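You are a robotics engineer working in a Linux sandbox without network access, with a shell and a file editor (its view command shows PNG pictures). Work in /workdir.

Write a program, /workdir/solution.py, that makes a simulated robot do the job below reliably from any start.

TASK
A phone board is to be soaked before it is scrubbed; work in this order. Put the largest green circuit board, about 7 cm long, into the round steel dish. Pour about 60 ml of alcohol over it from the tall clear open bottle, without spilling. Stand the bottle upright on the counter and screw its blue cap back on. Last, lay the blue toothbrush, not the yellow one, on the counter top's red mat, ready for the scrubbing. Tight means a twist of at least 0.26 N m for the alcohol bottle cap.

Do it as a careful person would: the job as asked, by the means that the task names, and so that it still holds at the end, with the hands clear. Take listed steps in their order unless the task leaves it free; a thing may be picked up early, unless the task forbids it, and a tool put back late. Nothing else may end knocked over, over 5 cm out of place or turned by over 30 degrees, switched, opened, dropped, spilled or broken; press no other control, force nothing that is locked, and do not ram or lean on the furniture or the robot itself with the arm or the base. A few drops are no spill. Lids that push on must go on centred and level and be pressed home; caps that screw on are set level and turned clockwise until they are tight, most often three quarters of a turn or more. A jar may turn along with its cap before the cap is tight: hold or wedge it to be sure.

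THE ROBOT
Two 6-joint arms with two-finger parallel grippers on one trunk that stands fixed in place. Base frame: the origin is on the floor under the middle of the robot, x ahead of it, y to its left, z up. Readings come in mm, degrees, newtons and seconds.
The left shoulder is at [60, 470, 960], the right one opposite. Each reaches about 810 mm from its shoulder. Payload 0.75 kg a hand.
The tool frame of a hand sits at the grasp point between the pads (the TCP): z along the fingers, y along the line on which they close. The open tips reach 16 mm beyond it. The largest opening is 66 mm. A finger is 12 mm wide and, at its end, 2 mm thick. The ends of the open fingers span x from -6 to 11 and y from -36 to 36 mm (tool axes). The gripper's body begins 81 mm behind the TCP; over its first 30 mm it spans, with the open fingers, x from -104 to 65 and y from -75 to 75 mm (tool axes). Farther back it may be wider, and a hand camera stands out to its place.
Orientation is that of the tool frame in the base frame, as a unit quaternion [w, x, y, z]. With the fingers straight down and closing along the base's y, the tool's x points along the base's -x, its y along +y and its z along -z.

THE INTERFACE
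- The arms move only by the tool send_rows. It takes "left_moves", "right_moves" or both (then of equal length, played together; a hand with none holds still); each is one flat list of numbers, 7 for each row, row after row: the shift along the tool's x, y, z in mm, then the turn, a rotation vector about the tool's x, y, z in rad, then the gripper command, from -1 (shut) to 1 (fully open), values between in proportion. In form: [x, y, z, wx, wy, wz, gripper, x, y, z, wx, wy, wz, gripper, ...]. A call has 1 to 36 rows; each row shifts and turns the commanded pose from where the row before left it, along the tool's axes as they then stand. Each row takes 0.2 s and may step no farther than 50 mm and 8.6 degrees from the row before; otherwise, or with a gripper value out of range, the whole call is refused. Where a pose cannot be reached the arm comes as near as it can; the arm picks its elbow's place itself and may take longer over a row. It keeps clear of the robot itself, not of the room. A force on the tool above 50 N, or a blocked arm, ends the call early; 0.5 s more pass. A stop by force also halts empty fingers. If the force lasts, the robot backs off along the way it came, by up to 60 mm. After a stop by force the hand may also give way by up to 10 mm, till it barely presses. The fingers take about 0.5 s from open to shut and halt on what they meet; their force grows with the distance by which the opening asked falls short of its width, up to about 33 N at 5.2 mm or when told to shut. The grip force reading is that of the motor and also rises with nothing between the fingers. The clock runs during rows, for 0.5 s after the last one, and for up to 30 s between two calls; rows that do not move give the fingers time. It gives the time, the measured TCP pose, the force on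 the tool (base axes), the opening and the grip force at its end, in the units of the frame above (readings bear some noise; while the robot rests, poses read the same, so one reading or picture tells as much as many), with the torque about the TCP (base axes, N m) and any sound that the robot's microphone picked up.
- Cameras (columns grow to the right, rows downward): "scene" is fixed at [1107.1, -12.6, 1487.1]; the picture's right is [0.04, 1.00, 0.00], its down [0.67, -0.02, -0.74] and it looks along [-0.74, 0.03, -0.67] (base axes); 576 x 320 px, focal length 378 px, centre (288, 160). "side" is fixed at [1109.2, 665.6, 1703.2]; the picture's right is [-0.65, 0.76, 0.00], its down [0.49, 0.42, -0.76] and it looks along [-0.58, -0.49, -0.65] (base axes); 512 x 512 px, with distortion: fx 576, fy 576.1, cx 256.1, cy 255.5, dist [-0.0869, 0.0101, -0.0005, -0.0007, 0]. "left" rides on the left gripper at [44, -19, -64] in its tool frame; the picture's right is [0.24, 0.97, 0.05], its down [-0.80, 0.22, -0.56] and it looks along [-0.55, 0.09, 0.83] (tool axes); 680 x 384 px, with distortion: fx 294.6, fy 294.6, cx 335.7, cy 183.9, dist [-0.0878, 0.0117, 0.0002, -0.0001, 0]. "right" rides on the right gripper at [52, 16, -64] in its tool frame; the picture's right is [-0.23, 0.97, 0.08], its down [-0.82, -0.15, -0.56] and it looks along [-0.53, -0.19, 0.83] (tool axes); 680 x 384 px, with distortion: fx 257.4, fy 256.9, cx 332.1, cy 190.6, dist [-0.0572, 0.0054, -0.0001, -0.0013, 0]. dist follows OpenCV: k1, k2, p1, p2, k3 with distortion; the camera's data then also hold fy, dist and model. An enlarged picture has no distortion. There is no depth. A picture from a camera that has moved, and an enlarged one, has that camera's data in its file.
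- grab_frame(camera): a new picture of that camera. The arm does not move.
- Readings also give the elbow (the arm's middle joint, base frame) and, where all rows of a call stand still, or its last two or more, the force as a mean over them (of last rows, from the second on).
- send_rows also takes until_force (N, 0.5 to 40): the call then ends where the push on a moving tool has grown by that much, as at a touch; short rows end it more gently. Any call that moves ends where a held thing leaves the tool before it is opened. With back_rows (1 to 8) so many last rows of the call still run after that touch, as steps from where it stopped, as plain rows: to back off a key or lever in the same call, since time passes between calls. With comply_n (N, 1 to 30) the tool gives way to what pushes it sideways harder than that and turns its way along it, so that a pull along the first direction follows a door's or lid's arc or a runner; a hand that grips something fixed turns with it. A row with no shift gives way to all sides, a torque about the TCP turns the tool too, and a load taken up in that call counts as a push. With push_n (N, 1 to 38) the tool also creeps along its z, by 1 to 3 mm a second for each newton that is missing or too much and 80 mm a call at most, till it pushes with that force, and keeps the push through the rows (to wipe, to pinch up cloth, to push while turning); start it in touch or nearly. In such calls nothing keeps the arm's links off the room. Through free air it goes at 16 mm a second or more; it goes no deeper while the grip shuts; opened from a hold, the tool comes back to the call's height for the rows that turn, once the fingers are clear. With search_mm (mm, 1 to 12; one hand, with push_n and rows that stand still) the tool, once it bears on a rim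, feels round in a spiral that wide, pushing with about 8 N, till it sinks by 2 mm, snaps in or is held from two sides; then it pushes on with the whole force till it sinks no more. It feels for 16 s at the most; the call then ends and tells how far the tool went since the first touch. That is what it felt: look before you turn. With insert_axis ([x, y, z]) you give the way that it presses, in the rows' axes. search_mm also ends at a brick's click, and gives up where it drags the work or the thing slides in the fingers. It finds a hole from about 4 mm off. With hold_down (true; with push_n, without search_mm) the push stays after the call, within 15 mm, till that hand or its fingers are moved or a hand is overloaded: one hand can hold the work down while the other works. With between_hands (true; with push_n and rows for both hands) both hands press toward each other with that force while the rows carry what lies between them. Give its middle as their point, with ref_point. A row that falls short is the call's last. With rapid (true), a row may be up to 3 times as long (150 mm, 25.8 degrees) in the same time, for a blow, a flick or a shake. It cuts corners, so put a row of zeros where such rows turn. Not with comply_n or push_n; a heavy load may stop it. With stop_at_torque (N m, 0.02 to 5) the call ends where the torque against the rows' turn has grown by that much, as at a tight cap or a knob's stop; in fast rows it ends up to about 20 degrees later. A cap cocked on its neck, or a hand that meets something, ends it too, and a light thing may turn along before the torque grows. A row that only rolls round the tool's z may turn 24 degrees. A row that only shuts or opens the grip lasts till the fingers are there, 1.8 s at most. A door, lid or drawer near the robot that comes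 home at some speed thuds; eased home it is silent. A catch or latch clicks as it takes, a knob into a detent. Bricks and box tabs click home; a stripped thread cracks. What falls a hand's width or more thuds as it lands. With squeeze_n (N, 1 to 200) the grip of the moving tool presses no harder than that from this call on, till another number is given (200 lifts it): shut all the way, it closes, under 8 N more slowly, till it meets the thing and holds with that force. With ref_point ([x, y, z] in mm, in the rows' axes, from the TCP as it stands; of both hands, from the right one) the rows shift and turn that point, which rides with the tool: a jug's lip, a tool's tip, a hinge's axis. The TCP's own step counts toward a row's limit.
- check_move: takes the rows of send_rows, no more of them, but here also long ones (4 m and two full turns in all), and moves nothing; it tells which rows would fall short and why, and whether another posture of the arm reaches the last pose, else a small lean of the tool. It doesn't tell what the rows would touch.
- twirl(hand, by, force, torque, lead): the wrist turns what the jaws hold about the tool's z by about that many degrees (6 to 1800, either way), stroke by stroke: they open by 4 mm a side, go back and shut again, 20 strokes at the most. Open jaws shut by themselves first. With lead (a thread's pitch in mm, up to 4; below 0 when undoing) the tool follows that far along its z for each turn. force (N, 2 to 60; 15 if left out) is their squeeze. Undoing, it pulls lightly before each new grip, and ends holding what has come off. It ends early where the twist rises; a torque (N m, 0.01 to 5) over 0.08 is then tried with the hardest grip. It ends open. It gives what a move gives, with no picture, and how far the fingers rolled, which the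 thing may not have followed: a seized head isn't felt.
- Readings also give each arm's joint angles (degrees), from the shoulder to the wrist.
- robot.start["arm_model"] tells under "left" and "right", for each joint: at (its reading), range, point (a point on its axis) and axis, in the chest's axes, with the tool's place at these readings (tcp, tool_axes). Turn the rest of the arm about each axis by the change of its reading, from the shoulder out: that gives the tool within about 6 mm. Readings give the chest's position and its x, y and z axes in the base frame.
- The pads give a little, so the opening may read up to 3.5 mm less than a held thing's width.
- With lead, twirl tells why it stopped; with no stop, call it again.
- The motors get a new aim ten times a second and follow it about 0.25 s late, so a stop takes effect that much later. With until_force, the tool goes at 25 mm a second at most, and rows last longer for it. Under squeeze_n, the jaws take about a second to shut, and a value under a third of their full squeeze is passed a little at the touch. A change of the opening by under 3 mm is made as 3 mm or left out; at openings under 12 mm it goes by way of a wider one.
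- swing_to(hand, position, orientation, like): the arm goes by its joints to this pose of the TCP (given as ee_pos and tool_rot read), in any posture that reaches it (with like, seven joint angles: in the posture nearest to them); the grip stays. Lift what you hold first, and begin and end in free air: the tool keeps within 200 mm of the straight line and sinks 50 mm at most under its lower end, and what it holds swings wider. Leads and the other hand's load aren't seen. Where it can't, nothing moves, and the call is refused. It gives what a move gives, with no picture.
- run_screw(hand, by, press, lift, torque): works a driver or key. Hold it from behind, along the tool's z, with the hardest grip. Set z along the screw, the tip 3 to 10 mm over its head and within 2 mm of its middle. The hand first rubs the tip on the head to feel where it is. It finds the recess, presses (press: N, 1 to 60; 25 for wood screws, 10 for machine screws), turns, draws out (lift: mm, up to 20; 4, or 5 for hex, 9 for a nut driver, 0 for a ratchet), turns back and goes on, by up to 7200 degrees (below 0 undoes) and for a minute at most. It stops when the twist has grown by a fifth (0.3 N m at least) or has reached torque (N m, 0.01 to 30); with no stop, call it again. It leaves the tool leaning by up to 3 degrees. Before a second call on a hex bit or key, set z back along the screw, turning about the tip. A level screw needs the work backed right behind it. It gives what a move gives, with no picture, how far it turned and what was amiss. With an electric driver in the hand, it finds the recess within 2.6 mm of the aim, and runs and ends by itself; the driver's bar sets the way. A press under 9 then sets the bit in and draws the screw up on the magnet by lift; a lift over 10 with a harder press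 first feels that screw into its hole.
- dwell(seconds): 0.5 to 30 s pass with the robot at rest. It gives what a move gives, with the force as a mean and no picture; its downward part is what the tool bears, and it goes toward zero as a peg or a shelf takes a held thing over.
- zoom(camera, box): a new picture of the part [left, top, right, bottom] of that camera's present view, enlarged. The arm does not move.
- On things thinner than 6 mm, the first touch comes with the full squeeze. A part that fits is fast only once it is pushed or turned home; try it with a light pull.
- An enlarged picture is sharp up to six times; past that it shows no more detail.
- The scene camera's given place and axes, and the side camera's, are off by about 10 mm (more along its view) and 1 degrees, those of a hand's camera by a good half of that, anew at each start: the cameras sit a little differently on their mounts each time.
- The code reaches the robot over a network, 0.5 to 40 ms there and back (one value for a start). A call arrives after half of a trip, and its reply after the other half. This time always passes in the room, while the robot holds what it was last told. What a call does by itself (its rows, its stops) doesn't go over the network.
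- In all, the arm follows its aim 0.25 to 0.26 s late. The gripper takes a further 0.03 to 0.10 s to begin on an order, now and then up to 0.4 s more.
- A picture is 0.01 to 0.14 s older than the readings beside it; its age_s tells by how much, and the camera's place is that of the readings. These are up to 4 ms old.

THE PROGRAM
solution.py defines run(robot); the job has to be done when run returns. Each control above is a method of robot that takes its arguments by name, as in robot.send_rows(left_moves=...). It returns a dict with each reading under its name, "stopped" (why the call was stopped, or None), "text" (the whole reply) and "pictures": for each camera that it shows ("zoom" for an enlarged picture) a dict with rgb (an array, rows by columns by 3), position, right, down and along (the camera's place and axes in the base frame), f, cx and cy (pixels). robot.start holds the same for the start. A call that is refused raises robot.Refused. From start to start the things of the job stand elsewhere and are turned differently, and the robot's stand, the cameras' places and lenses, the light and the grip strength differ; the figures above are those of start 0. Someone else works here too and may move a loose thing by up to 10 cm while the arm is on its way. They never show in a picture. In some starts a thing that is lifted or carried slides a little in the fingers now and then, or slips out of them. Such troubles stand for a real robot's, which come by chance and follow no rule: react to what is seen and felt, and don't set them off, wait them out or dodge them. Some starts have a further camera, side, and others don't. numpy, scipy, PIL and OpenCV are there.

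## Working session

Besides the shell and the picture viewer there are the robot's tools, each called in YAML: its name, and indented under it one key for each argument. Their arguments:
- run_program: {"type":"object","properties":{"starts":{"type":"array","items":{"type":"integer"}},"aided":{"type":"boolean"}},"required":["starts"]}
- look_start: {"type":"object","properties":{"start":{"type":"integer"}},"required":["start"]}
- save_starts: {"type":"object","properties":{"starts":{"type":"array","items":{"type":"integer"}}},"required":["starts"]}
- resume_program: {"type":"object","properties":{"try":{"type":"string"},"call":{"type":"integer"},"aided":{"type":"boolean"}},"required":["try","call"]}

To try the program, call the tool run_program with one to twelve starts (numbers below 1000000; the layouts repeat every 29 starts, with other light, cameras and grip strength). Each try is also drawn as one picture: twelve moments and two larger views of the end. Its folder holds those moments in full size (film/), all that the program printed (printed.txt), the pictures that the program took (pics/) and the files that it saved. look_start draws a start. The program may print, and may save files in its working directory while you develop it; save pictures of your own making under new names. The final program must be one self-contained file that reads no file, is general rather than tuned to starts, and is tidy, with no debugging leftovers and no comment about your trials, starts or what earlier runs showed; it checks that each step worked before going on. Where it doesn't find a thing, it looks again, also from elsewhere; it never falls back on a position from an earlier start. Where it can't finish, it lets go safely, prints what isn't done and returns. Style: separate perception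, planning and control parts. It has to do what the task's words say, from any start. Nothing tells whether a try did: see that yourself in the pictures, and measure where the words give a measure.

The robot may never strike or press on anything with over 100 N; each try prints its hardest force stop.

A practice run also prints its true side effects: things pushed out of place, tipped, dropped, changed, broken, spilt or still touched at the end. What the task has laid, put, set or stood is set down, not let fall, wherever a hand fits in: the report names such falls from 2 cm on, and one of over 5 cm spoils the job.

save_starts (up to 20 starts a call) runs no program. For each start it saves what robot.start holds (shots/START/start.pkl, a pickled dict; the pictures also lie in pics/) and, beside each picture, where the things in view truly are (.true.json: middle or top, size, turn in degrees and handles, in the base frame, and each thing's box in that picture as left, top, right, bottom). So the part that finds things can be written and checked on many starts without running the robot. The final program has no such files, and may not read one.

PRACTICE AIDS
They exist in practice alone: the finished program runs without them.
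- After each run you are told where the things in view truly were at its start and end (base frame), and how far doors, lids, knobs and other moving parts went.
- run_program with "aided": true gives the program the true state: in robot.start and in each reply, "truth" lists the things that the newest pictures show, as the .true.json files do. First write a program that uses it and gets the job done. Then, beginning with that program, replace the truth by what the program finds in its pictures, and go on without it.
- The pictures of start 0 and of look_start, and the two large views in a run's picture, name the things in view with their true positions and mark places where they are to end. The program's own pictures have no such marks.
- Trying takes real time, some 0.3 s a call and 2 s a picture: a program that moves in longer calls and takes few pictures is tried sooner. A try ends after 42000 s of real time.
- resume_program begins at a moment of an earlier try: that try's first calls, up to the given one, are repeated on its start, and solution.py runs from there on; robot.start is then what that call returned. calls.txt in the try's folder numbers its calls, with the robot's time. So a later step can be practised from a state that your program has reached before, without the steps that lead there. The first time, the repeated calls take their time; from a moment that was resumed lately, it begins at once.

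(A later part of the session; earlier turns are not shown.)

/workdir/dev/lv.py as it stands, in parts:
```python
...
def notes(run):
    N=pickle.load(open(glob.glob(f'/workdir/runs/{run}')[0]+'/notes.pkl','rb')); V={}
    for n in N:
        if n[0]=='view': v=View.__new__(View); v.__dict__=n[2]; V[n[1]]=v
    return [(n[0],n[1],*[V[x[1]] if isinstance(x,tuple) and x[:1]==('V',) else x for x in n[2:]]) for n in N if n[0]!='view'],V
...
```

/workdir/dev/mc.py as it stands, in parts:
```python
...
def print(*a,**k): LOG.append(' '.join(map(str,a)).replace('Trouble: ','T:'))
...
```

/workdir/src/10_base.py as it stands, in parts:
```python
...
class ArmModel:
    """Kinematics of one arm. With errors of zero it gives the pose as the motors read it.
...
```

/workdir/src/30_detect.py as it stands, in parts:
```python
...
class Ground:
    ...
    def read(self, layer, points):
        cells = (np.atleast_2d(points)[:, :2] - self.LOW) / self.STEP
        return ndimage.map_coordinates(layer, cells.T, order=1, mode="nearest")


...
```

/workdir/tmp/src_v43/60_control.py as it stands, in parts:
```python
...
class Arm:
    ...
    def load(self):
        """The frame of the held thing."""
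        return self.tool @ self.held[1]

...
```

View /workdir/tmp/m.png

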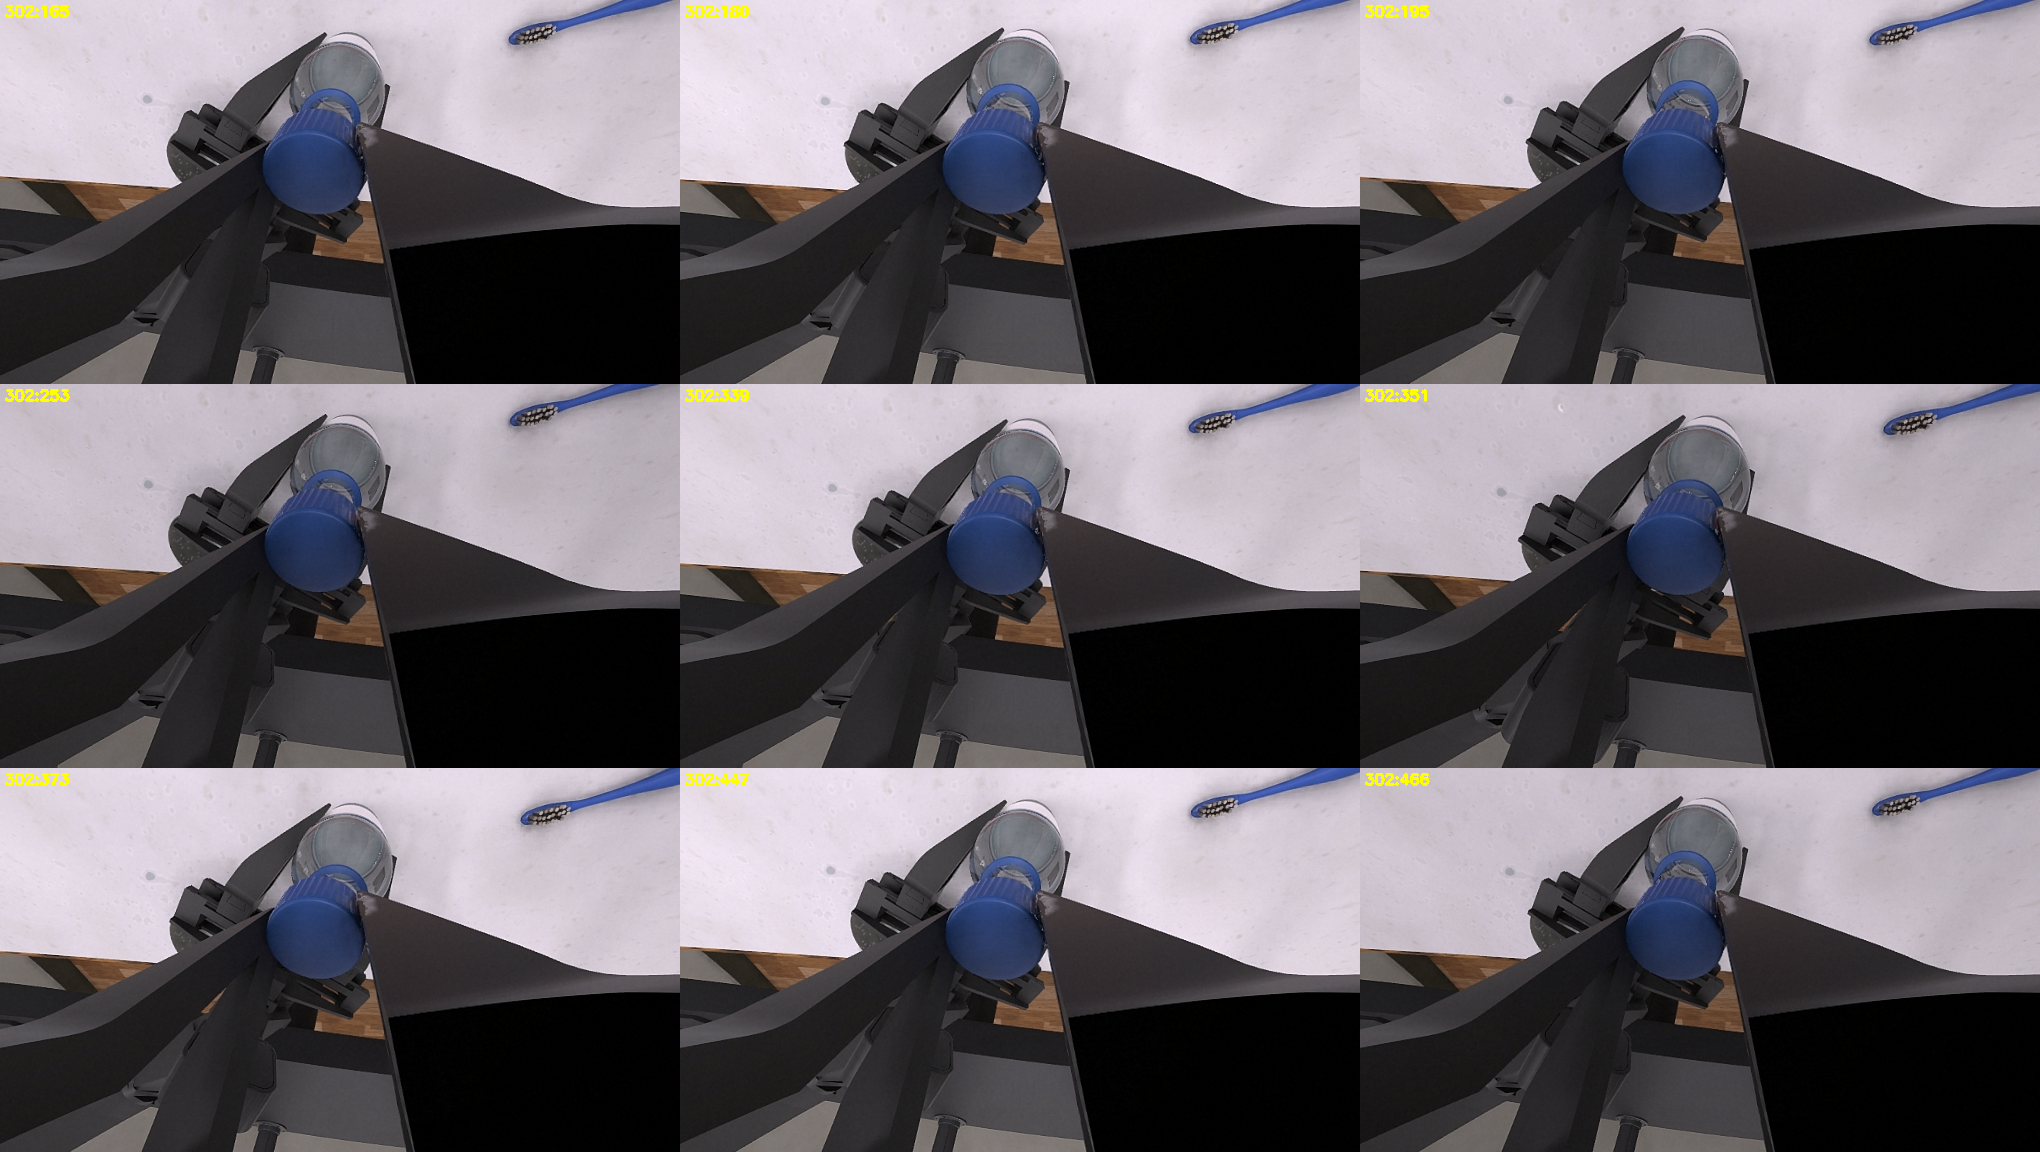

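```bash
cd /workdir && export OMP_NUM_THREADS=1 && cat > tmp/q1.py <<'E'
exec(open('/workdir/dev/lv.py').read())
run=sys.argv[1]; a,b=int(sys.argv[2]),int(sys.argv[3])
st,log=pickle.load(open(f'runs/{run}/log.pkl','rb'))
N=pickle.load(open(f'runs/{run}/notes.pkl','rb'))
sent={n[1]:n[2:] for n in N if n[0]=='sent'}
for i in range(a,b+1):
    n,k,r=log[i-1]
    if n=='grab_frame': print(i,'grab'); continue
    if isinstance(r,str): print(i,r); continue
    h='right' if 'right_moves' in k or k.get('hand')=='right' else 'left'
    print(i,n,h,len(k.get(h+'_moves',[]))//7,np.array(r[h+'_ee_pos']),np.array(r[h+'_ft_force']),np.array(r[h+'_joint angles'])[ArmModel.MOVING],r[h+'_finger_gap'],'|',' / '.join(l for l in r['text'].split('\n') if not l.startswith(('left','right','chest','truth','t:')))[:300])
    if i in sent: print('     ',*sent[i])
E
python tmp/q1.py 045_start302 158 176; python tmp/q1.py 045_start302 361 374;  python tmp/q1.py 045_start302 451 458
```

```text
158 send_rows left 5 [ 484.  -140.   862.8] [-10.7  18.9   8.2] [  62.9   65.7   51.  -115.8   33.5  125.5] 50.3 | 
      left [  62.77   65.44   49.64 -115.26   33.56  124.56] [  62.88   65.67   51.01 -115.8    33.52  125.5 ] [  62.91   65.86   50.73 -115.15   33.65  124.72] [-1.  1. -1.  1. -1. -1.]
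159 send_rows right 29 [ 492.8 -131.3  980.9] [-22.2 -19.   -9.1] [  39.2   46.5   32.5   -3.2  102.1 -159.1] 28.3 | 
      right [  39.44   45.32   33.76   -3.34  100.87 -158.95] [  39.19   46.53   32.49   -3.2   102.06 -159.1 ] [  39.24   45.74   34.4    -3.22  100.68 -158.79] [ 1.    1.   -1.   -0.48  1.   -1.  ]
160 send_rows right 2 [ 493.3 -130.9  980.7] [-15.9 -13.6  -5.2] [  39.2   46.8   32.    -3.2  102.3 -159.3] 27.9 | 
      right [  39.44   45.32   33.76   -3.34  100.87 -158.95] [  39.18   46.82   31.98   -3.21  102.26 -159.3 ] [  39.24   45.74   34.4    -3.22  100.68 -158.79] [ 1.    1.   -1.   -0.48  1.   -1.  ]
161 grab
162 send_rows right 5 [ 496.4 -134.8  976.6] [26.7 22.9  6.9] [  38.5   46.3   33.7   -2.7  100.9 -159.7] 27.9 | 
      right [  38.49   42.32   36.36   -2.56   99.19 -159.48] [  38.49   46.31   33.71   -2.7   100.91 -159.7 ] [  38.7    45.35   36.1    -2.72   99.37 -159.33] [-1. -1.  1.  1. -1. -1.]
163 send_rows right 5 [ 494.7 -132.3  973.6] [29.5 23.2  7.1] [  39.    45.3   36.2   -3.1   98.9 -159.3] 27.9 | 
      right [  39.2    41.42   38.6    -3.23   97.33 -158.87] [  38.96   45.3    36.2    -3.11   98.9  -159.3 ] [  39.     44.98   37.79   -3.02   98.06 -159.03] [ 1. -1.  1. -1. -1.  1.]
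164 send_rows right 5 [ 494.1 -131.6  970.8] [28.9 24.   7.6] [  39.1   45.1   37.1   -3.1   98.2 -159.2] 27.9 | 
      right [  39.42   41.06   40.     -3.38   96.21 -158.52] [  39.06   45.1    37.1    -3.11   98.2  -159.2 ] [  39.2    44.78   38.64   -3.22   97.41 -158.83] [ 1. -1.  1. -1. -1.  1.]
165 grab
166 send_rows right 8 [ 484.  -136.1  962.8] [18.7 14.5  2.4] [  39.3   25.9   73.8   -3.2   63.  -158.7] 27.9 | 
      right [  39.48   23.27   74.51   -3.42   62.17 -158.61] [  39.28   25.89   73.82   -3.21   63.02 -158.7 ] [  39.27   26.08   73.98   -3.22   62.75 -158.82] [ 0.95 -1.    1.   -0.94 -1.    1.  ]
167 send_rows right 5 [ 481.1 -130.9  962.5] [16.1 11.5  1. ] [  39.7   25.9   73.8   -2.6   62.6 -158.4] 27.9 | 
      right [  39.99   23.13   74.97   -2.56   61.59 -158.11] [  39.7    25.93   73.86   -2.6    62.64 -158.4 ] [  39.77   25.93   74.41   -2.72   62.18 -158.32] [ 1. -1.  1.  1. -1.  1.]
168 send_rows right 5 [ 483.5 -133.7  954.2] [3.6 4.  6.5] [  39.4   26.3   74.9   -3.    61.2 -158.5] 27.9 | 
      right [  39.28   25.79   75.72   -3.23   60.75 -158.71] [  39.42   26.27   74.93   -2.99   61.23 -158.5 ] [  39.47   26.23   74.84   -3.02   61.6  -158.62] [-1.  1.  1. -1. -1. -1.]
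169 send_rows right 5 [ 483.7 -136.8  949.6] [4.9 4.3 6.1] [  39.3   26.4   75.4   -3.3   61.2 -158.6] 27.9 | 
      right [  39.11   25.96   75.88   -3.44   60.7  -158.98] [  39.26   26.45   75.41   -3.31   61.18 -158.6 ] [  39.27   26.43   75.06   -3.22   61.32 -158.82] [-1.  1.  1. -1. -1. -1.]
170 send_rows right 8 [ 489.1 -133.7  952.7] [-18.3 -14.2  -3.5] [  39.1   27.7   72.7   -3.1   62.7 -159.5] 27.9 | 
      right [  39.11   27.22   72.7    -3.39   62.01 -159.1 ] [  39.1    27.7    72.73   -3.1    62.72 -159.5 ] [  39.27   27.7    73.08   -3.22   62.04 -158.82] [-1.  1. -1. -1.  1. -1.]
171 send_rows right 13 [ 495.3 -130.7  953.1] [-25.4 -19.5  -4.6] [  39.1   44.8   41.1   -3.2   94.4 -159.3] 27.9 | 
      right [  39.09   44.42   41.33   -3.43   94.22 -159.  ] [  39.09   44.79   41.09   -3.2    94.4  -159.3 ] [  39.27   44.87   41.92   -3.22   94.04 -158.82] [-0.95  1.   -1.   -1.    1.   -1.  ]
172 send_rows right 5 [ 493.8 -132.1  953.1] [26.9 21.1  6.3] [  39.1   44.3   42.1   -3.2   94.1 -159.3] 27.9 | 
      right [  39.08   41.08   44.02   -3.43   92.79 -159.  ] [  39.08   44.25   42.08   -3.21   94.11 -159.3 ] [  39.27   44.12   43.67   -3.22   93.03 -158.82] [-0.96 -1.    1.   -1.   -1.   -0.99]
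173 send_rows right 7 [ 493.9 -131.9  985.5] [-26.8 -20.7 -10.4] [  39.1   46.3   32.    -3.2  102.1 -159.6] 27.9 | 
      right [  38.88   45.39   32.48   -3.39  101.72 -159.47] [  39.07   46.29   32.03   -3.21  102.15 -159.6 ] [  39.08   45.83   33.09   -3.21  101.52 -159.3 ] [-1.    1.   -1.   -0.86  1.   -1.  ]
174 send_rows right 4 [ 493.1 -131.8  982.9] [28.5 21.9  7.8] [  39.1   46.1   32.9   -3.2  101.7 -159. ] 27.9 | 
      right [  39.29   42.5    35.06   -3.43  100.37 -158.69] [  39.12   46.1    32.9    -3.19  101.7  -159.  ] [  39.2    45.52   34.74   -3.22  100.56 -158.83] [ 0.43 -1.    1.   -1.   -1.    1.  ]
175 send_rows right 2 [ 493.1 -131.8  982.8] [27.1 22.3  7.7] [  39.1   46.1   32.9   -3.2  101.7 -159. ] 27.9 | 
      right [  39.29   42.5    35.06   -3.43  100.37 -158.69] [  39.12   46.11   32.91   -3.19  101.7  -159.  ] [  39.2    45.52   34.74   -3.22  100.56 -158.83] [ 0.43 -1.    1.   -1.   -1.    1.  ]
176 grab
361 grab
362 send_rows right 8 [ 490.  -133.4  965.7] [21.  14.4  3. ] [  39.1   27.1   71.2   -3.3   64.4 -158.8] 27.9 | 
      right [  39.16   24.12   72.73   -3.34   63.23 -159.07] [  39.13   27.14   71.21   -3.29   64.39 -158.8 ] [  39.22   27.07   71.86   -3.2    63.88 -158.88] [-0.29 -1.    1.   -0.68 -1.   -1.  ]
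363 send_rows right 5 [ 492.9 -137.6  966.1] [14.3 12.6  1.9] [  38.7   26.8   71.7   -3.5   63.8 -158.4] 27.9 | 
      right [  38.52   23.94   73.17   -3.9    62.66 -158.23] [  38.67   26.83   71.73   -3.51   63.81 -158.4 ] [  38.72   26.89   72.31   -3.7    63.31 -158.38] [-1. -1.  1. -1. -1.  1.]
364 send_rows right 5 [ 489.3 -134.3  956.3] [-3.1 -2.8  1.9] [  39.    27.4   72.5   -3.    63.1 -158.6] 27.9 | 
      right [  39.22   26.66   73.94   -3.25   61.8  -158.87] [  39.     27.42   72.51   -3.     63.1  -158.6 ] [  39.02   27.19   72.76   -3.4    62.73 -158.68] [ 1.  1.  1.  1. -1. -1.]
365 send_rows right 5 [ 488.1 -132.6  952.5] [-5.7 -6.4 -0.5] [  39.2   27.5   73.1   -3.    62.3 -158.9] 27.9 | 
      right [  39.43   26.72   74.31   -3.28   61.3  -159.12] [  39.21   27.52   73.11   -3.     62.3  -158.9 ] [  39.22   27.39   72.98   -3.2    62.44 -158.88] [ 1.  1.  1.  1. -1. -1.]
366 send_rows right 8 [ 491.5 -129.1  955.4] [-5.9 -6.   1.4] [  39.3   28.6   70.6   -3.    63.9 -159.3] 27.9 | 
      right [  39.43   27.95   71.04   -3.37   62.87 -159.1 ] [  39.29   28.63   70.64   -3.     63.92 -159.3 ] [  39.22   28.68   70.94   -3.2    63.2  -158.88] [ 1.    1.   -1.    1.    1.   -0.99]
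367 send_rows right 13 [ 498.4 -124.7  954.3] [-26.9 -23.2  -9.2] [  39.3   48.7   33.6   -3.1   98.7 -159. ] 27.9 | 
      right [  39.43   46.71   36.48   -3.19   96.86 -159.05] [  39.32   48.66   33.63   -3.09   98.76 -159.  ] [  39.23   47.3    36.89   -3.22   96.63 -158.88] [ 1.    1.   -1.    0.69  1.   -0.93]
368 send_rows right 5 [ 497.5 -124.9  952.1] [29.9 24.3  6.5] [  39.4   48.1   35.2   -3.2   97.8 -158.8] 27.9 | 
      right [  39.43   43.17   39.59   -3.18   95.07 -159.04] [  39.4    48.06   35.19   -3.2    97.81 -158.8 ] [  39.23   46.4    38.96   -3.22   95.47 -158.88] [ 0.99 -1.    1.    0.69 -1.   -0.92]
369 send_rows right 4 [ 497.6 -124.9  951.1] [30.  24.1  6.2] [  39.4   48.    35.6   -3.2   97.5 -158.8] 27.9 | 
      right [  39.43   43.12   40.07   -3.18   94.64 -159.04] [  39.4    47.96   35.57   -3.2    97.49 -158.8 ] [  39.23   46.34   39.44   -3.22   95.04 -158.88] [ 0.99 -1.    1.    0.69 -1.   -0.92]
370 send_rows right 4 [ 497.4 -125.   950. ] [30.3 22.8  6.1] [  39.4   47.9   36.    -3.2   97.2 -158.8] 27.9 | 
      right [  39.43   43.07   40.54   -3.18   94.22 -159.04] [  39.4    47.85   35.98   -3.2    97.2  -158.8 ] [  39.23   46.3    39.91   -3.22   94.61 -158.88] [ 0.99 -1.    1.    0.69 -1.   -0.92]
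371 send_rows right 4 [ 498.1 -124.8  949. ] [28.7 22.3  6.8] [  39.4   47.8   36.2   -3.2   96.8 -158.9] 27.9 | 
      right [  39.43   43.03   41.     -3.18   93.81 -159.04] [  39.38   47.82   36.22   -3.21   96.81 -158.9 ] [  39.23   46.26   40.37   -3.22   94.2  -158.88] [ 0.99 -1.    1.    0.69 -1.   -0.91]
372 send_rows right 2 [ 499.7 -123.5  961.4] [-25.8 -21.   -8.6] [  39.4   48.1   33.2   -3.2   98.6 -159. ] 27.9 | 
      right [  39.38   45.91   36.32   -3.29   96.73 -158.91] [  39.37   48.14   33.23   -3.21   98.62 -159.  ] [  39.38   47.82   36.22   -3.21   96.81 -158.9 ] [0. 0. 0. 0. 0. 0.]
373 grab
374 send_rows right 4 [ 499.7 -123.5  961.4] [-24.8 -21.2  -8.9] [  39.4   48.1   33.2   -3.2   98.6 -159. ] 27.9 | 
      right [  39.38   45.91   36.32   -3.29   96.73 -158.91] [  39.37   48.14   33.23   -3.21   98.62 -159.  ] [  39.38   47.82   36.22   -3.21   96.81 -158.9 ] [0. 0. 0. 0. 0. 0.]
451 send_rows right 5 [ 487.6 -132.4  953.2] [17.6 12.9  0.7] [  39.3   27.5   73.    -3.    62.5 -159. ] 27.9 | 
      right [  39.47   24.46   74.51   -3.41   61.22 -158.95] [  39.27   27.49   73.     -3.01   62.5  -159.  ] [  39.33   27.46   73.     -3.2    62.35 -158.86] [ 1. -1.  1. -1. -1. -1.]
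452 send_rows right 8 [ 492.3 -127.9  952.5] [-17.5 -15.   -5.2] [  39.3   28.9   70.8   -3.1   63.3 -158.9] 27.9 | 
      right [  39.51   28.19   71.23   -3.52   62.62 -158.88] [  39.35   28.9    70.81   -3.08   63.31 -158.9 ] [  39.33   28.75   70.96   -3.2    63.11 -158.86] [ 1.  1. -1. -1.  1. -1.]
453 send_rows right 13 [ 498.4 -123.7  952.1] [-27.2 -22.8  -7.7] [  39.5   49.    33.3   -3.3   98.9 -159.1] 27.9 | 
      right [  39.54   46.69   36.76   -3.44   96.63 -159.  ] [  39.48   49.05   33.32   -3.31   98.89 -159.1 ] [  39.34   47.25   37.14   -3.22   96.43 -158.86] [ 1.    1.   -1.   -1.    1.   -0.98]
454 send_rows right 5 [ 497.5 -124.2  951.9] [28.7 22.1  4.9] [  39.5   48.1   35.1   -3.4   97.7 -158.9] 27.9 | 
      right [  39.53   43.14   39.92   -3.44   94.85 -159.  ] [  39.52   48.11   35.13   -3.39   97.72 -158.9 ] [  39.34   46.36   39.19   -3.22   95.27 -158.86] [ 1.   -1.    1.   -1.   -1.   -0.97]
455 send_rows right 6 [ 498.6 -121.6  973.7] [-15.6 -13.8  -5.2] [  39.6   52.7   22.2   -3.4  106.3 -159. ] 27.9 | 
      right [  39.72   48.97   28.52   -3.61  102.72 -159.07] [  39.62   52.66   22.19   -3.39  106.31 -159.  ] [  39.52   49.52   28.97   -3.39  102.47 -158.92] [ 1.  1. -1. -1.  1. -1.]
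456 send_rows right 4 [ 499.1 -126.8 1007.2] [2.4 2.7 2.1] [  39.1   53.5   13.8   -3.2  111.5 -159.1] 27.9 | 
      right [  39.03   45.94   27.05   -3.09  104.4  -158.92] [  39.08   53.47   13.8    -3.21  111.52 -159.1 ] [  39.23   49.17   27.5    -3.22  104.14 -158.87] [-1.   -1.   -1.    1.    1.   -0.38]
457 dwell left 0 [ 489.4 -134.7  860.7] [-9.4 14.6  5.6] [  62.4   65.7   51.3 -115.5   33.7  125.1] 50.3 | 
458 swing_to right 0 [ 497.2 -128.3 1012.8] [-5.8 -4.5 -1.9] [  39.1   52.9   13.8   -3.2  112.  -159.1] 27.9 | 
```

```bash
cd /workdir && sed -n '/^class Planner/,$p' src/50_plan.py
```

```text
class Planner:
    """Chooses grasps and collision-free paths. It only reads the arms' state."""

    def __init__(self, scene):
        self.scene = scene
        self.shunned = [np.zeros(3)]    # places where the bottle proved to stand badly

    def checker(self, arm, gap=None, held=None, skip=(), others=()):
        """A function that tells a posture's distance from known things and from clutter.

        held is the carried thing's (name, frame in the tool); others are postures that the
        other arm is going to take.
        """
        scene = self.scene
        gap = arm.gap if gap is None else gap
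        skip = {*skip, *(held or ())[:1]}
        hulls = np.array([[*apply(frame, [x, 0, height]), radius]
                          for name, frame in scene.things.items() if name not in skip
                          for x, radius, height in HULLS[name]] + [[0, 0, 0, 0]])
        other_points, other_radii = map(np.concatenate, zip(*(
            arm_points(arm.other.model, q, WIDEST_GAP) for q in others or [arm.other.q])))
        trees = [(cKDTree(other_points[other_radii == r]), r) for r in np.unique(other_radii)]

        def room(q):
            points, radii = arm_points(arm.model, q, gap)
            if held:
                points = np.vstack([points, apply(arm.model.tool(q) @ held[1], SKINS[held[0]])])
                radii = np.r_[radii, np.zeros(len(points) - len(radii))]
            x, y, z = points.T
            aside = np.hypot(x[:, None] - hulls[:, 0], y[:, None] - hulls[:, 1]) - hulls[:, 3]
            known = [np.maximum(aside, z[:, None] - hulls[:, 2]).min(1), z - scene.counter + 12,
                     np.maximum(x - PLATFORM_FRONT, z - PLATFORM_TOP)]
            known += [tree.query(points, distance_upper_bound=140)[0] - r for tree, r in trees]
            clutter = np.maximum(scene.ground.read(scene.ground.clutter_distance, points),
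                                 z - scene.counter - CLUTTER_HEIGHT)
            return np.array([np.min(known - radii), np.min(clutter - radii)])

        return room

    @staticmethod
    def risk(arm, room, path):
        """The cost of passing close to things or to joint limits; infinite for a collision."""
        if path is None:
            return np.inf
        known, clutter = np.min([room(q) for q in [path[0], *path[:0:-2]]], axis=0)
        slack = min(min(arm.model.slack(q), abs(q[4]) - 14) for q in path)
        if known < 2 or slack < 0:
            return np.inf
        return np.maximum([12 - known, 4 - clutter, 9 - slack, 3.5 - slack], 0) @ [4, 2, 2, 20]

    def approach(self, arm, room, options, back, wrists=(1,)):
        """The best of several (cost, tool pose), reached in a straight line from back(pose).

        wrists holds the signs that the wrist's pitch may have.
        """
        best = NO_WAY
        for cost, tool in sorted(options, key=lambda option: option[0]):
            if cost >= best.cost:
                break
            for q in arm.model.postures(back(tool)):
                if arm.model.slack(q) > 2 and np.sign(q[4]) in wrists:
                    path = trace(arm.model, q, [tool])
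                    total = cost + 8 * (q[4] < 0) + self.risk(arm, room, path and [q, *path])
                    best = min(best, Choice(total, q, tool))
        return best

    def route(self, arm, goal):
        """Postures from the arm's present one to a goal, over whatever stands between."""
        room = self.checker(arm, held=arm.held)
        ends = [arm.goal, goal]
        need = np.min([[28, 12], room(ends[0]) - 3, room(ends[1]) - 3], axis=0)
        best = (-np.inf, None)
        for via, lift in itertools.product(([], [rest_posture(arm)]), (0, 50, 110, 180, 260)):
            path = [self.raised(arm, ends[0], lift), *via, self.raised(arm, goal, lift), goal]
            spare = min(np.min(room(q) - need) for a, b in zip([ends[0], *path], path)
                        for q in fine_steps(arm.model, a, b, 25, 12))
            if spare >= 0:
                return path
            best = max(best, (spare, path), key=lambda pair: pair[0])
        if best[0] < -6:
            raise Trouble(f"the {arm.hand} arm has no free way")
        return best[1]

    def waiting(self, arm):
        """Where an arm waits: in its rest posture, or lower than that with a thing in its hand."""
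        rest, room = rest_posture(arm), self.checker(arm, held=arm.held)
        for height in (75, 150) if arm.held else ():
            tool = arm.model.tool(rest)
            tool[2, 3] = self.scene.counter + height
            q = arm.model.solve(tool, rest)
            if q is not None and np.all(room(q) > [28, 12]):
                return q
        return rest

    def raised(self, arm, q, height):
        """A posture like q with the tool at least so high over the counter."""
        tool = arm.model.tool(q)
        lift = max(self.scene.counter + height - tool[2, 3], 0) * UP
        inward = unit((arm.model.shoulder - tool[:3, 3]) * [1, 1, 0])
        found = (arm.model.solve(shifted(tool, lift + pull * inward), q)
                 for pull in (0, 20, 50, 90))
        return next((p for p in found if p is not None), q) if lift.any() else q

    def round_trip(self, arm):
        """The survey's postures, as far as they are free."""
        room = self.checker(arm)
        postures = [posture_for(arm, mirrored(arm.hand, *place)) for place in SURVEY]
        return [q for q in postures if np.all(room(q) > [40, 15])]

    def vantage(self, arm, target, dip, distance, avoid=(), others=(), beside=None):
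        """A posture from which the arm's camera sees a target, but not along given azimuths.

        beside is a second point that is to show in the picture, to one side of the target.
        """
        room = self.checker(arm, held=arm.held, others=others)
        blockers, radii = arm_points(arm.other.model, arm.other.q, arm.other.gap)
        if "bottle" in self.scene.things:
            bottle = apply(self.scene.things["bottle"], np.outer(range(0, 150, 25), UP))
            if norm(bottle - target).min() > 30:
                blockers, radii = np.vstack([blockers, bottle]), np.r_[radii, [29] * len(bottle)]
        options = []
        for azimuth, (drop, scale) in itertools.product(range(-180, 180, 15), VANTAGE_CHOICES):
            sight = pointing(azimuth, dip - drop)[:, 2]
            nearer = (target - blockers) @ sight > 40
            free = (norm(np.cross(blockers - target, sight)) - radii)[nearer].min(initial=99)
            cost = 14 * abs(drop) + 400 * (scale - 1) + 8 * max(55 - free, 0)
            cost += sum(8 * max(60 - abs(wrap(azimuth - other)), 0) for other in avoid)
            for roll in range(0, 360, 30):
                camera = pose(pointing(azimuth, dip - drop, roll) @ rot("x", -18),
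                              target - scale * distance * sight)
                _, y, z = apply(inverse(camera), target if beside is None else beside)
                total = cost + 2000 * max(abs(y / z + 0.3) - 0.12, 0)
                for q in arm.model.postures(camera @ inverse(arm.model.mount))[:1]:
                    if arm.model.slack(q) > 5 and q[4] > 15:
                        options.append((total + np.abs(q - arm.q) @ [1, 1, 1, 0.5, 0.5, 0.3], q))
        for _, q in sorted(options, key=lambda option: option[0]):
            if np.all(room(q) > [32, 15]):
                return q
        raise Trouble(f"the {arm.hand} camera finds no place to look from")

    def place(self, arm, name, grasp):
        """Where to put down the board or the brush, which is held with a given grasp."""
        room = self.checker(arm, HANDLING[name].free_gap, (name, inverse(grasp)),
                            ["dish"] if name == "board" else [])
        if name == "board":
            options = [(3 * (slope - 16), dipping(self.scene.things["dish"], yaw, slope) @ grasp)
                       for yaw in range(0, 360, 10) for slope in (16, 22, 28)]
            options = [(cost + 0.02 * apart(tool, arm.tool)[1], tool) for cost, tool in options]
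        else:
            mat = self.scene.things["mat"]
            front = -np.sign(mat[0, 1])
            spots = [(6, 0), (6, 10), (6, -10), (18, 0), (18, 6), (18, -6), (28, 0)]
            options = [(abs(roll) + abs(skew) + abs(shift - 6), mat
                        @ pose(rot("z", yaw + skew) @ rot("x", roll), [0, front * shift, 7])
                        @ shifted(grasp, -5 * UP))
                       for yaw in (0, 180) for roll in range(-49, 50, 7) for shift, skew in spots]
        return self.approach(arm, room, options, lambda t: shifted(t, HANDLING[name].hover * UP))

    def pick(self, arm, name):
        """How to take the board, the cap or the brush from the counter while the other arm rests.

        The board had best point away from the camera, and the cap's axis is that of the wrist.
        """
        if name == "board":
            grasps = [(3 * lean + 8 * abs(roll) + 10 * (way > 0),
                       top_grasp(CONNECTOR, 90 + 90 * way, way * lean, roll))
                      for way in (1, -1) for lean in (0, 8, 16) for roll in (0, -4, 4, -8, 8)]
        elif name == "brush":
            grasps = [(0.2 * x + 0.5 * abs(lean) + 1.5 * abs(roll),
                       top_grasp((x, 0, 0.22 * abs(roll)), yaw, lean, roll))
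                      for x in (10, 40) for yaw in (0, 180) for lean in range(-30, 31, 15)
                      for roll in (-16, -8, 0, 8, 16)]
        else:
            grasps = [(0, pose(pointing(yaw, 90), CAP_IN_TOOL)) for yaw in range(0, 360, 15)]
        room_to_look, room = (self.checker(arm, gap, skip=[name], others=[rest_posture(arm.other)])
                              for gap in (HANDLING[name].look_gap, HANDLING[name].take_gap))
        best = NO_WAY
        for cost, grasp in sorted(grasps, key=lambda option: option[0]):
            tool = self.scene.things[name] @ grasp
            cost += 0.03 * apart(tool, arm.tool)[1]
            if cost < best.cost:
                choice = self.approach(arm, room, [(cost, tool)], lambda t: shifted(t, 55 * UP))
                if choice.cost < best.cost and name != "cap":
                    choice.cost += 0.2 * self.risk(arm, room_to_look, [choice.q])
                    choice.cost += self.place(arm, name, grasp).cost
                best = min(best, choice)
        return best

    def room_round_bottle(self, arm):
        return self.checker(arm, WIDEST_GAP, skip=["bottle"], others=[rest_posture(arm.other)])

    def side_approach(self, arm, cost, dip, height, wrists=(1, -1)):
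        """The best side grasp of the standing bottle with the fingers at a dip and a height."""
        bottle = self.scene.things["bottle"][:3, 3]
        outward = heading(bottle - arm.model.shoulder)
        options = [(cost + 0.2 * abs(abs(swing) - 30),
                    pose(None, bottle) @ side_grasp(outward + swing, dip, height))
                   for swing in range(-72, 73, 6)]
        return self.approach(arm, self.room_round_bottle(arm), options, backed_off, wrists)

    def steady(self, holder):
        """How to hold the standing bottle while the other hand turns its cap."""
        return self.side_approach(holder, 0, 10, 72)

    def reaches_neck(self, capper):
        over = shifted(top_grasp((BOTTLE_HEIGHT + 22) * UP, 0), self.scene.things["bottle"][:3, 3])
        return capper.model.solve(over, capper.q) is not None

    def capping_cost(self, holder, *places):
        """How hard the bottle is to cap where it stands, or at the worst of some other places.

        Beyond the reach of the hand with the cap, the holder has to move it to where the cap lay.
        """
        fetch, costs = self.scene.on_counter("cap"), []
        for bottle in [pose(None, place) for place in places] or [self.scene.things["bottle"]]:
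            later = Planner(replace(self.scene, things={**self.scene.things, "bottle": bottle}))
            extra = 0 if later.reaches_neck(holder.other) else 70 if fetch else np.inf
            costs.append(extra + later.steady(holder).cost if extra < np.inf else extra)
            if costs[-1] == np.inf:
                return np.inf
        return max(costs) + (later.pick(holder.other, "cap").cost if fetch else 0)

    def take_bottle(self, arm, spots, to_pour):
        """How to take the bottle so as to stand it at one of the spots, after a pour or at once.

        A grasp that pours but then reaches no spot will do at a pinch.
        """
        best = NO_WAY
        for choice in sorted(self.side_approach(arm, *style, [wrist])
                             for style in BOTTLE_GRASPS for wrist in (1, -1)):
            if choice >= best:
                break
            q = arm.model.solve(choice.tool, choice.q)
            grasp = inverse(self.scene.things["bottle"]) @ choice.tool
            if to_pour:
                cost, frames = self.pour(arm, q, grasp)
                choice.cost += cost
                if choice >= best:
                    continue
                q = self.carry(arm, q, grasp, frames(0))[-1]
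            if self.stand(arm, q, grasp, spots) is None:
                choice.cost += 40 if to_pour else np.inf
            best = min(best, choice)
        return best

    def carry(self, arm, q, grasp, bottle):
        """Postures that carry the upright bottle to a frame, as low as is free; or None."""
        room = self.checker(arm, held=("bottle", inverse(grasp)))
        ends = [arm.model.tool(q) @ inverse(grasp), bottle]
        for height in (14, 32, 60, 125):
            over = [shifted(end, (self.scene.counter + height - end[2, 3]) * UP) for end in ends]
            path = trace(arm.model, q, [frame @ grasp for frame in (*over, bottle)])
            if path:
                need = np.min([[14, 8], room(path[0]) - 2, room(path[-1]) - 2], axis=0)
                if all(np.all(room(step) >= need) for step in path):
                    return path
        return None

    def pour(self, arm, q, grasp):
        """The best way to pour from posture q: its cost, and the bottle's frame by its tilt."""
        dish, ground = self.scene.things["dish"], self.scene.ground
        room = self.checker(arm, held=("bottle", inverse(grasp)), skip=["dish", "board"])
        ways = []
        for azimuth, spin in itertools.product(range(-180, 180, 15), (-60, -40, 40, 60)):
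            def frames(tilt, azimuth=azimuth, spin=spin):
                return pouring(dish, azimuth, tilt) @ pose(rot("z", spin - heading(grasp[:3, 2])))

            swing = abs(wrap(azimuth + spin - heading(arm.model.tool(q)[:3, 2])))
            first = arm.model.solve(frames(0) @ grasp, q) if swing < 100 else None
            if first is not None:
                tools = [frames(tilt) @ grasp for tilt in range(0, 105, 8)]
                risk = self.risk(arm, room, trace(arm.model, first, tools))
                risk += max(35 - ground.read(ground.bare_radius, frames(0)[:3, 3])[0], 0)
                ways.append((risk + 0.1 * swing + 0.3 * (60 - abs(spin)), frames, tools))
        for cost, frames, tools in sorted(ways, key=lambda way: way[0]):
            path = self.carry(arm, q, grasp, frames(0)) if cost < np.inf else None
            if path and trace(arm.model, path[-1], tools):
                return cost, frames
        return np.inf, None

    def capping_spots(self, holder):
        """Places on bare counter where both hands can work on the bottle, as (cost, place)."""
        ground, things = self.scene.ground, self.scene.things
        places = grid((280, -240), (560, 200), 14).reshape(-1, 2)

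        def gap_to(*points):
            return np.min([norm(places - point[:2]) for point in points], axis=0)

        brush, mat = (gap_to(*apply(things[name], box((-70, 0, 70), [0], [0])))
                      for name in ("brush", "mat"))
        cap, dish = (gap_to(things.get(name, pose())[:3, 3]) for name in ("cap", "dish"))
        bare = ground.read(ground.bare_radius, places)
        excess = np.maximum([gap_to(holder.other.model.shoulder) - 480, 115 - cap, 115 - dish,
                             110 - brush, 170 - mat, 55 - bare], 0)
        costs = [0.4, 0.6, 0.5, 0.5, 0.3, 1.0] @ excess
        free = np.flatnonzero((bare > 38) & (cap > 75) & (dish > 88) & (brush > 60)
                              & (gap_to(*self.shunned) > 20))
        spots = []
        for index in free[np.argsort(costs[free])]:
            place = np.array([*places[index], self.scene.counter])
            cost = costs[index] + self.capping_cost(holder, place, *place + circle(6, 0, 3))
            if cost < np.inf:
                spots.append((cost, place))
            if len(spots) == 16:
                break
        return spots

    def stand(self, arm, q, grasp, spots):
        """The best frame at one of the spots to stand the held bottle at and leave it; or None."""
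        room = self.room_round_bottle(arm)
        now = arm.model.tool(q) @ inverse(grasp)
        options = [(cost + 0.1 * abs(swing) + 0.03 * norm(place - now[:3, 3]),
                    pose(rot("z", heading(now[:3, 0]) + swing), place))
                   for cost, place in spots for swing in range(-96, 97, 8)]
        best = (np.inf, None)
        for cost, frame in sorted(options, key=lambda option: option[0]):
            if cost + 3 >= best[0]:
                break
            tool = frame @ grasp
            path = trace(arm.model, q, [tool])
            if path:
                cost += self.risk(arm, room, trace(arm.model, path[-1], [tool, backed_off(tool)]))
                if cost < best[0] and self.carry(arm, q, grasp, frame):
                    best = (cost, frame)
        note("stand", best[0], len(spots))
        return best[1]
```

```bash
cd /workdir && export OMP_NUM_THREADS=1 && cat > tmp/q2.py <<'E'
exec(open('/workdir/dev/lv.py').read())
rows=[]
for d in sorted(glob.glob('runs/03[5-9]_start*')+glob.glob('runs/04[0135]_start*')):
    try: st,log=pickle.load(open(f'{d}/log.pkl','rb')); L=[l.split() for l in open(d+'/notes.txt')]
    except Exception: continue
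    H=[int(l[0]) for l in L if len(l)>2 and l[2]=='hooked']
    S=[l[3] for l in L if len(l)>2 and l[2]=='stand']
    if not H or not S: continue
    r=log[H[0]-1][2]
    rows.append((r['right_joint angles'][3],d[5:],int(d.split('start')[1])%29,r['right_ee_pos'],len(H),S[-1]))
for r in sorted(rows): print(*r)
E
python tmp/q2.py | head -40; cat dev/mc.py | head -120
```

```text
37.6 037_start119 3 [413.6, -23.5, 934.1] 1 55.97
38.1 041_start206 3 [368.9, 5.8, 929.6] 1 80.22
40.0 037_start128 12 [464.9, -91.4, 944.2] 1 61.09
40.0 040_start206 3 [369.8, 2.9, 930.8] 1 inf
40.3 038_start132 16 [336.8, 21.2, 946.3] 1 38.51
40.7 040_start200 26 [431.9, -56.9, 932.2] 1 42.44
42.1 045_start302 12 [493.8, -132.1, 953.1] 11 91.51
42.2 041_start215 12 [480.4, -115.9, 950.7] 1 113.68
42.7 039_start142 26 [431.9, -59.2, 932.6] 1 49.07
43.2 035_start0 0 [411.1, -45.3, 943.0] 1 40.97
44.1 041_start213 10 [392.4, -25.2, 948.9] 1 71.12
45.0 039_start131 15 [485.6, -104.3, 939.3] 1 127.20
45.4 040_start203 0 [409.0, -45.5, 941.2] 1 41.96
45.8 041_start218 15 [485.4, -109.5, 941.8] 1 108.63
46.5 039_start143 27 [461.9, -99.7, 929.9] 1 36.88
46.6 043_start221 18 [438.2, -68.6, 939.3] 1 63.97
46.9 035_start8 8 [406.5, -52.3, 938.8] 1 38.21
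50.2 040_start209 6 [406.5, -56.6, 947.1] 1 35.05
50.2 043_start219 16 [335.6, 5.7, 942.9] 1 38.89
51.1 039_start124 8 [408.8, -65.9, 938.3] 1 41.99
51.4 037_start122 6 [408.9, -59.2, 951.2] 3 39.59
54.0 040_start201 27 [445.1, -99.1, 926.9] 1 38.26
55.3 041_start211 8 [395.2, -64.6, 939.4] 1 46.91
58.5 037_start118 2 [369.6, -49.5, 939.2] 1 27.14
58.6 040_start205 2 [369.6, -50.1, 935.8] 1 25.39
61.0 038_start134 18 [405.8, -82.6, 946.4] 1 44.58
61.1 038_start130 14 [392.6, -75.9, 948.8] 1 29.79
61.3 041_start217 14 [392.3, -76.4, 947.2] 1 31.30
64.6 037_start123 7 [337.8, -47.2, 939.1] 1 21.26
64.6 041_start212 9 [413.5, -92.4, 944.0] 1 22.37
64.8 041_start214 11 [428.3, -107.4, 940.0] 1 37.95
66.5 038_start120 4 [369.4, -75.7, 942.7] 1 20.74
68.0 037_start120 4 [366.9, -75.8, 940.0] 1 18.34
68.7 040_start207 4 [364.8, -77.1, 936.6] 1 19.39
69.2 043_start222 19 [340.4, -47.8, 937.8] 1 13.65
69.4 038_start135 19 [343.5, -50.5, 936.9] 1 11.37
69.9 039_start125 9 [397.8, -96.8, 942.4] 1 28.42
70.8 043_start225 22 [352.5, -68.3, 939.0] 1 14.33
71.1 039_start138 22 [352.9, -68.5, 936.3] 1 12.92
72.0 043_start220 17 [374.8, -100.3, 946.5] 1 13.16
# Monte Carlo of the job's planning with ideal perception and control
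exec(open('/workdir/dev/lv.py').read())
exec(compile(open('/workdir/src/70_job.py').read(),'70_job','exec'))
import time,traceback,builtins
class Fake:
    class Refused(Exception): pass
    def __init__(s,st): s.start=st
    def dwell(s,**k): return None
_read=Arm.read
Arm.read=lambda s,r: _read(s,r) if r else None
def send(s,aims,**o):
    s.q=s.goal.copy(); s.aim=np.array(aims[-1])
    if s.grip>-1: s.gap=(s.grip+1)*33
Arm.send=send
_play=Arm.play
def play(s,goals):
    room=J.plan.checker(s,skip=list(NAMES))
    who=s.hand+':'+'>'.join([f.name for f in traceback.extract_stack() if f.filename=='70_job'][-3:])
    for q in goals[::2]:
        k,c=room(q); W['known']=min(W['known'],(k,who)); W['clutter']=min(W['clutter'],(c,who))
    W['rows']+=len(goals)
    _play(s,goals)
Arm.play=play
def swing(s,q): s.q=s.goal=s.aim=np.array(q); s.aim_known=True
Arm.swing=swing
def shut_on(s,name): s.grip=-1.; s.gap=np.mean(HANDLING[name].good_gaps)
Arm.shut_on=shut_on
def touch(s,tool,beyond=8): s.line(shifted(tool,-4*UP)); s.line(tool); return 0
Arm.touch_down=touch
def creep(s,tool,mm=1):
    if np.any(np.greater(apart(s.tool, tool), (90, 25))): raise Trouble('far')
    s.line(tool)
Arm.creep=creep
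def screw(s,t): s.q=s.goal=s.q+[0,0,0,0,0,285]; s.aim=s.q.copy(); return True
Arm.screw_home=screw
def look(s,at_load=False):
    v=View(s.robot.start['pictures'][s.hand],s.model.camera(s.q),s.hand,s.q,s.gap)
    v.blockers=s.blockers(s.q,s.gap)[:4]+s.other.blockers(s.other.q,s.other.gap)+([apply(s.load,SKINS[s.held[0]])] if s.held else [])
    return v
Arm.look=look
Arm.zoom=lambda s,p: look(s)
def seen(v,P):
    px=v.project(P).round().astype(int); ok=(px>=0).all(1)&(px<v.size).all(1); return (~v.hidden[px[ok,1],px[ok,0]]).sum()
def confirm(name,views,frame):
    if name in MOVE: return None
    v=views[-1]; n=seen(v,apply(frame,outline(name,apply(inverse(frame),v.eye))[1][:,0]))
    if n<20: LOG.append(f'[{name} {n} pts]')
    return frame
def locate(name,*a): return MOVE.pop(name) if name in MOVE else J.scene.things[name]
in_fingers=lambda n,v,f,t:f
def volume_seen(v,b):
    e=v.eye-apply(b,70*UP); W['look']=(int(norm(e)),int(np.degrees(np.arcsin(unit(e)[2])))); return J.volume or FULL
centre_on_neck=lambda v,b:b
cap_rise=lambda v,c:0
board_in_dish=cap_on_neck=lambda *a:True
mat_share=lambda *a:1
def print(*a,**k): LOG.append(' '.join(map(str,a)).replace('Trouble: ','T:'))
def gapto(name,F,th):
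    return min(norm(apply(F,[x,0,0])[:2]-apply(G,[y,0,0])[:2])-r-s for n,G in th.items() if n!=name for x,r,_ in HULLS[name] for y,s,_ in HULLS[n])
def displaced(rng,name,th,G,lo,hi,yaw):
    for _ in range(200):
        a=rng.uniform(0,7); F=pose(rot('z',rng.uniform(-yaw,yaw))@th[name][:3,:3],th[name][:3,3]+rng.uniform(lo,hi)*np.array([np.cos(a),np.sin(a),0]))
        if gapto(name,F,th)>20 and all(G.read(G.bare_radius,apply(F,[x,0,0]))[0]>r+5 for x,r,_ in HULLS[name]): return F
    return th[name]
def note(tag,*a):
    if tag=='step': STEP[0]=a[0]
    if tag=='TROUBLE' and VERB: builtins.print(traceback.format_exc()[-900:])
    if tag=='stand': W['stands']+=1
def trial(seed):
    global J,MOVE,LOG,W,FULL,STEP
    r=seed%29; rng=np.random.default_rng(seed); LOG=[]; STEP=['']; W=dict(known=(99,''),clutter=(99,''),rows=0,look=0,stands=0); FULL=rng.uniform(120,175)
    st=pickle.load(open(f'shots/{r}/start.pkl','rb')); z,th,g=pickle.load(open(f'tmp/syn{r}.pkl','rb')); G=Ground.__new__(Ground); G.__dict__=g
    names=['board','dish','bottle','cap','brush']
    if seed>=1000:
        for n in names: th[n]=displaced(rng,n,th,G,0,40,180)
    n=names[rng.integers(5)]; MOVE={n:displaced(rng,n,th,G,40,100,20)} if seed>=29 else {}
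    what=f'{n} {th[n][:2,3].round()}->{MOVE[n][:2,3].round()}' if MOVE else ''
    def survey(s):
        global J; J=s
        for a in s.arms: a.swing(rest_posture(a))
        s.scene=Scene(z,G,th); s.plan=Planner(s.scene)
    Job.survey=survey; t=time.time()
    try: run(Fake(st))
    except Exception: LOG.append(traceback.format_exc()[-500:])
    L=[l for l in dict.fromkeys(LOG) if not l.startswith(('Poured','Done')) and "isn't where" not in l]
    odd=[f'{k} {W[k][0]:.0f} {W[k][1]}' for k,m in (('known',2),('clutter',-12)) if W[k][0]<m]+[W['look']]*(W['look'] and W['look'][0]>300)
    if not(L or [o for o in odd if isinstance(o,str)]): builtins.print(seed,end=' ',flush=True); return
    builtins.print('\n',seed,'OK' if 'Done.' in LOG else 'FAIL',what,f"{time.time()-t:.0f}s",W['rows'],*odd,*[l[:300 if 'File' in l else 60] for l in L],flush=True)
VERB=False
if __name__=='__main__':
    VERB='-v' in sys.argv
    for s in sys.argv[1:]:
        if s!='-v': trial(int(s))
```

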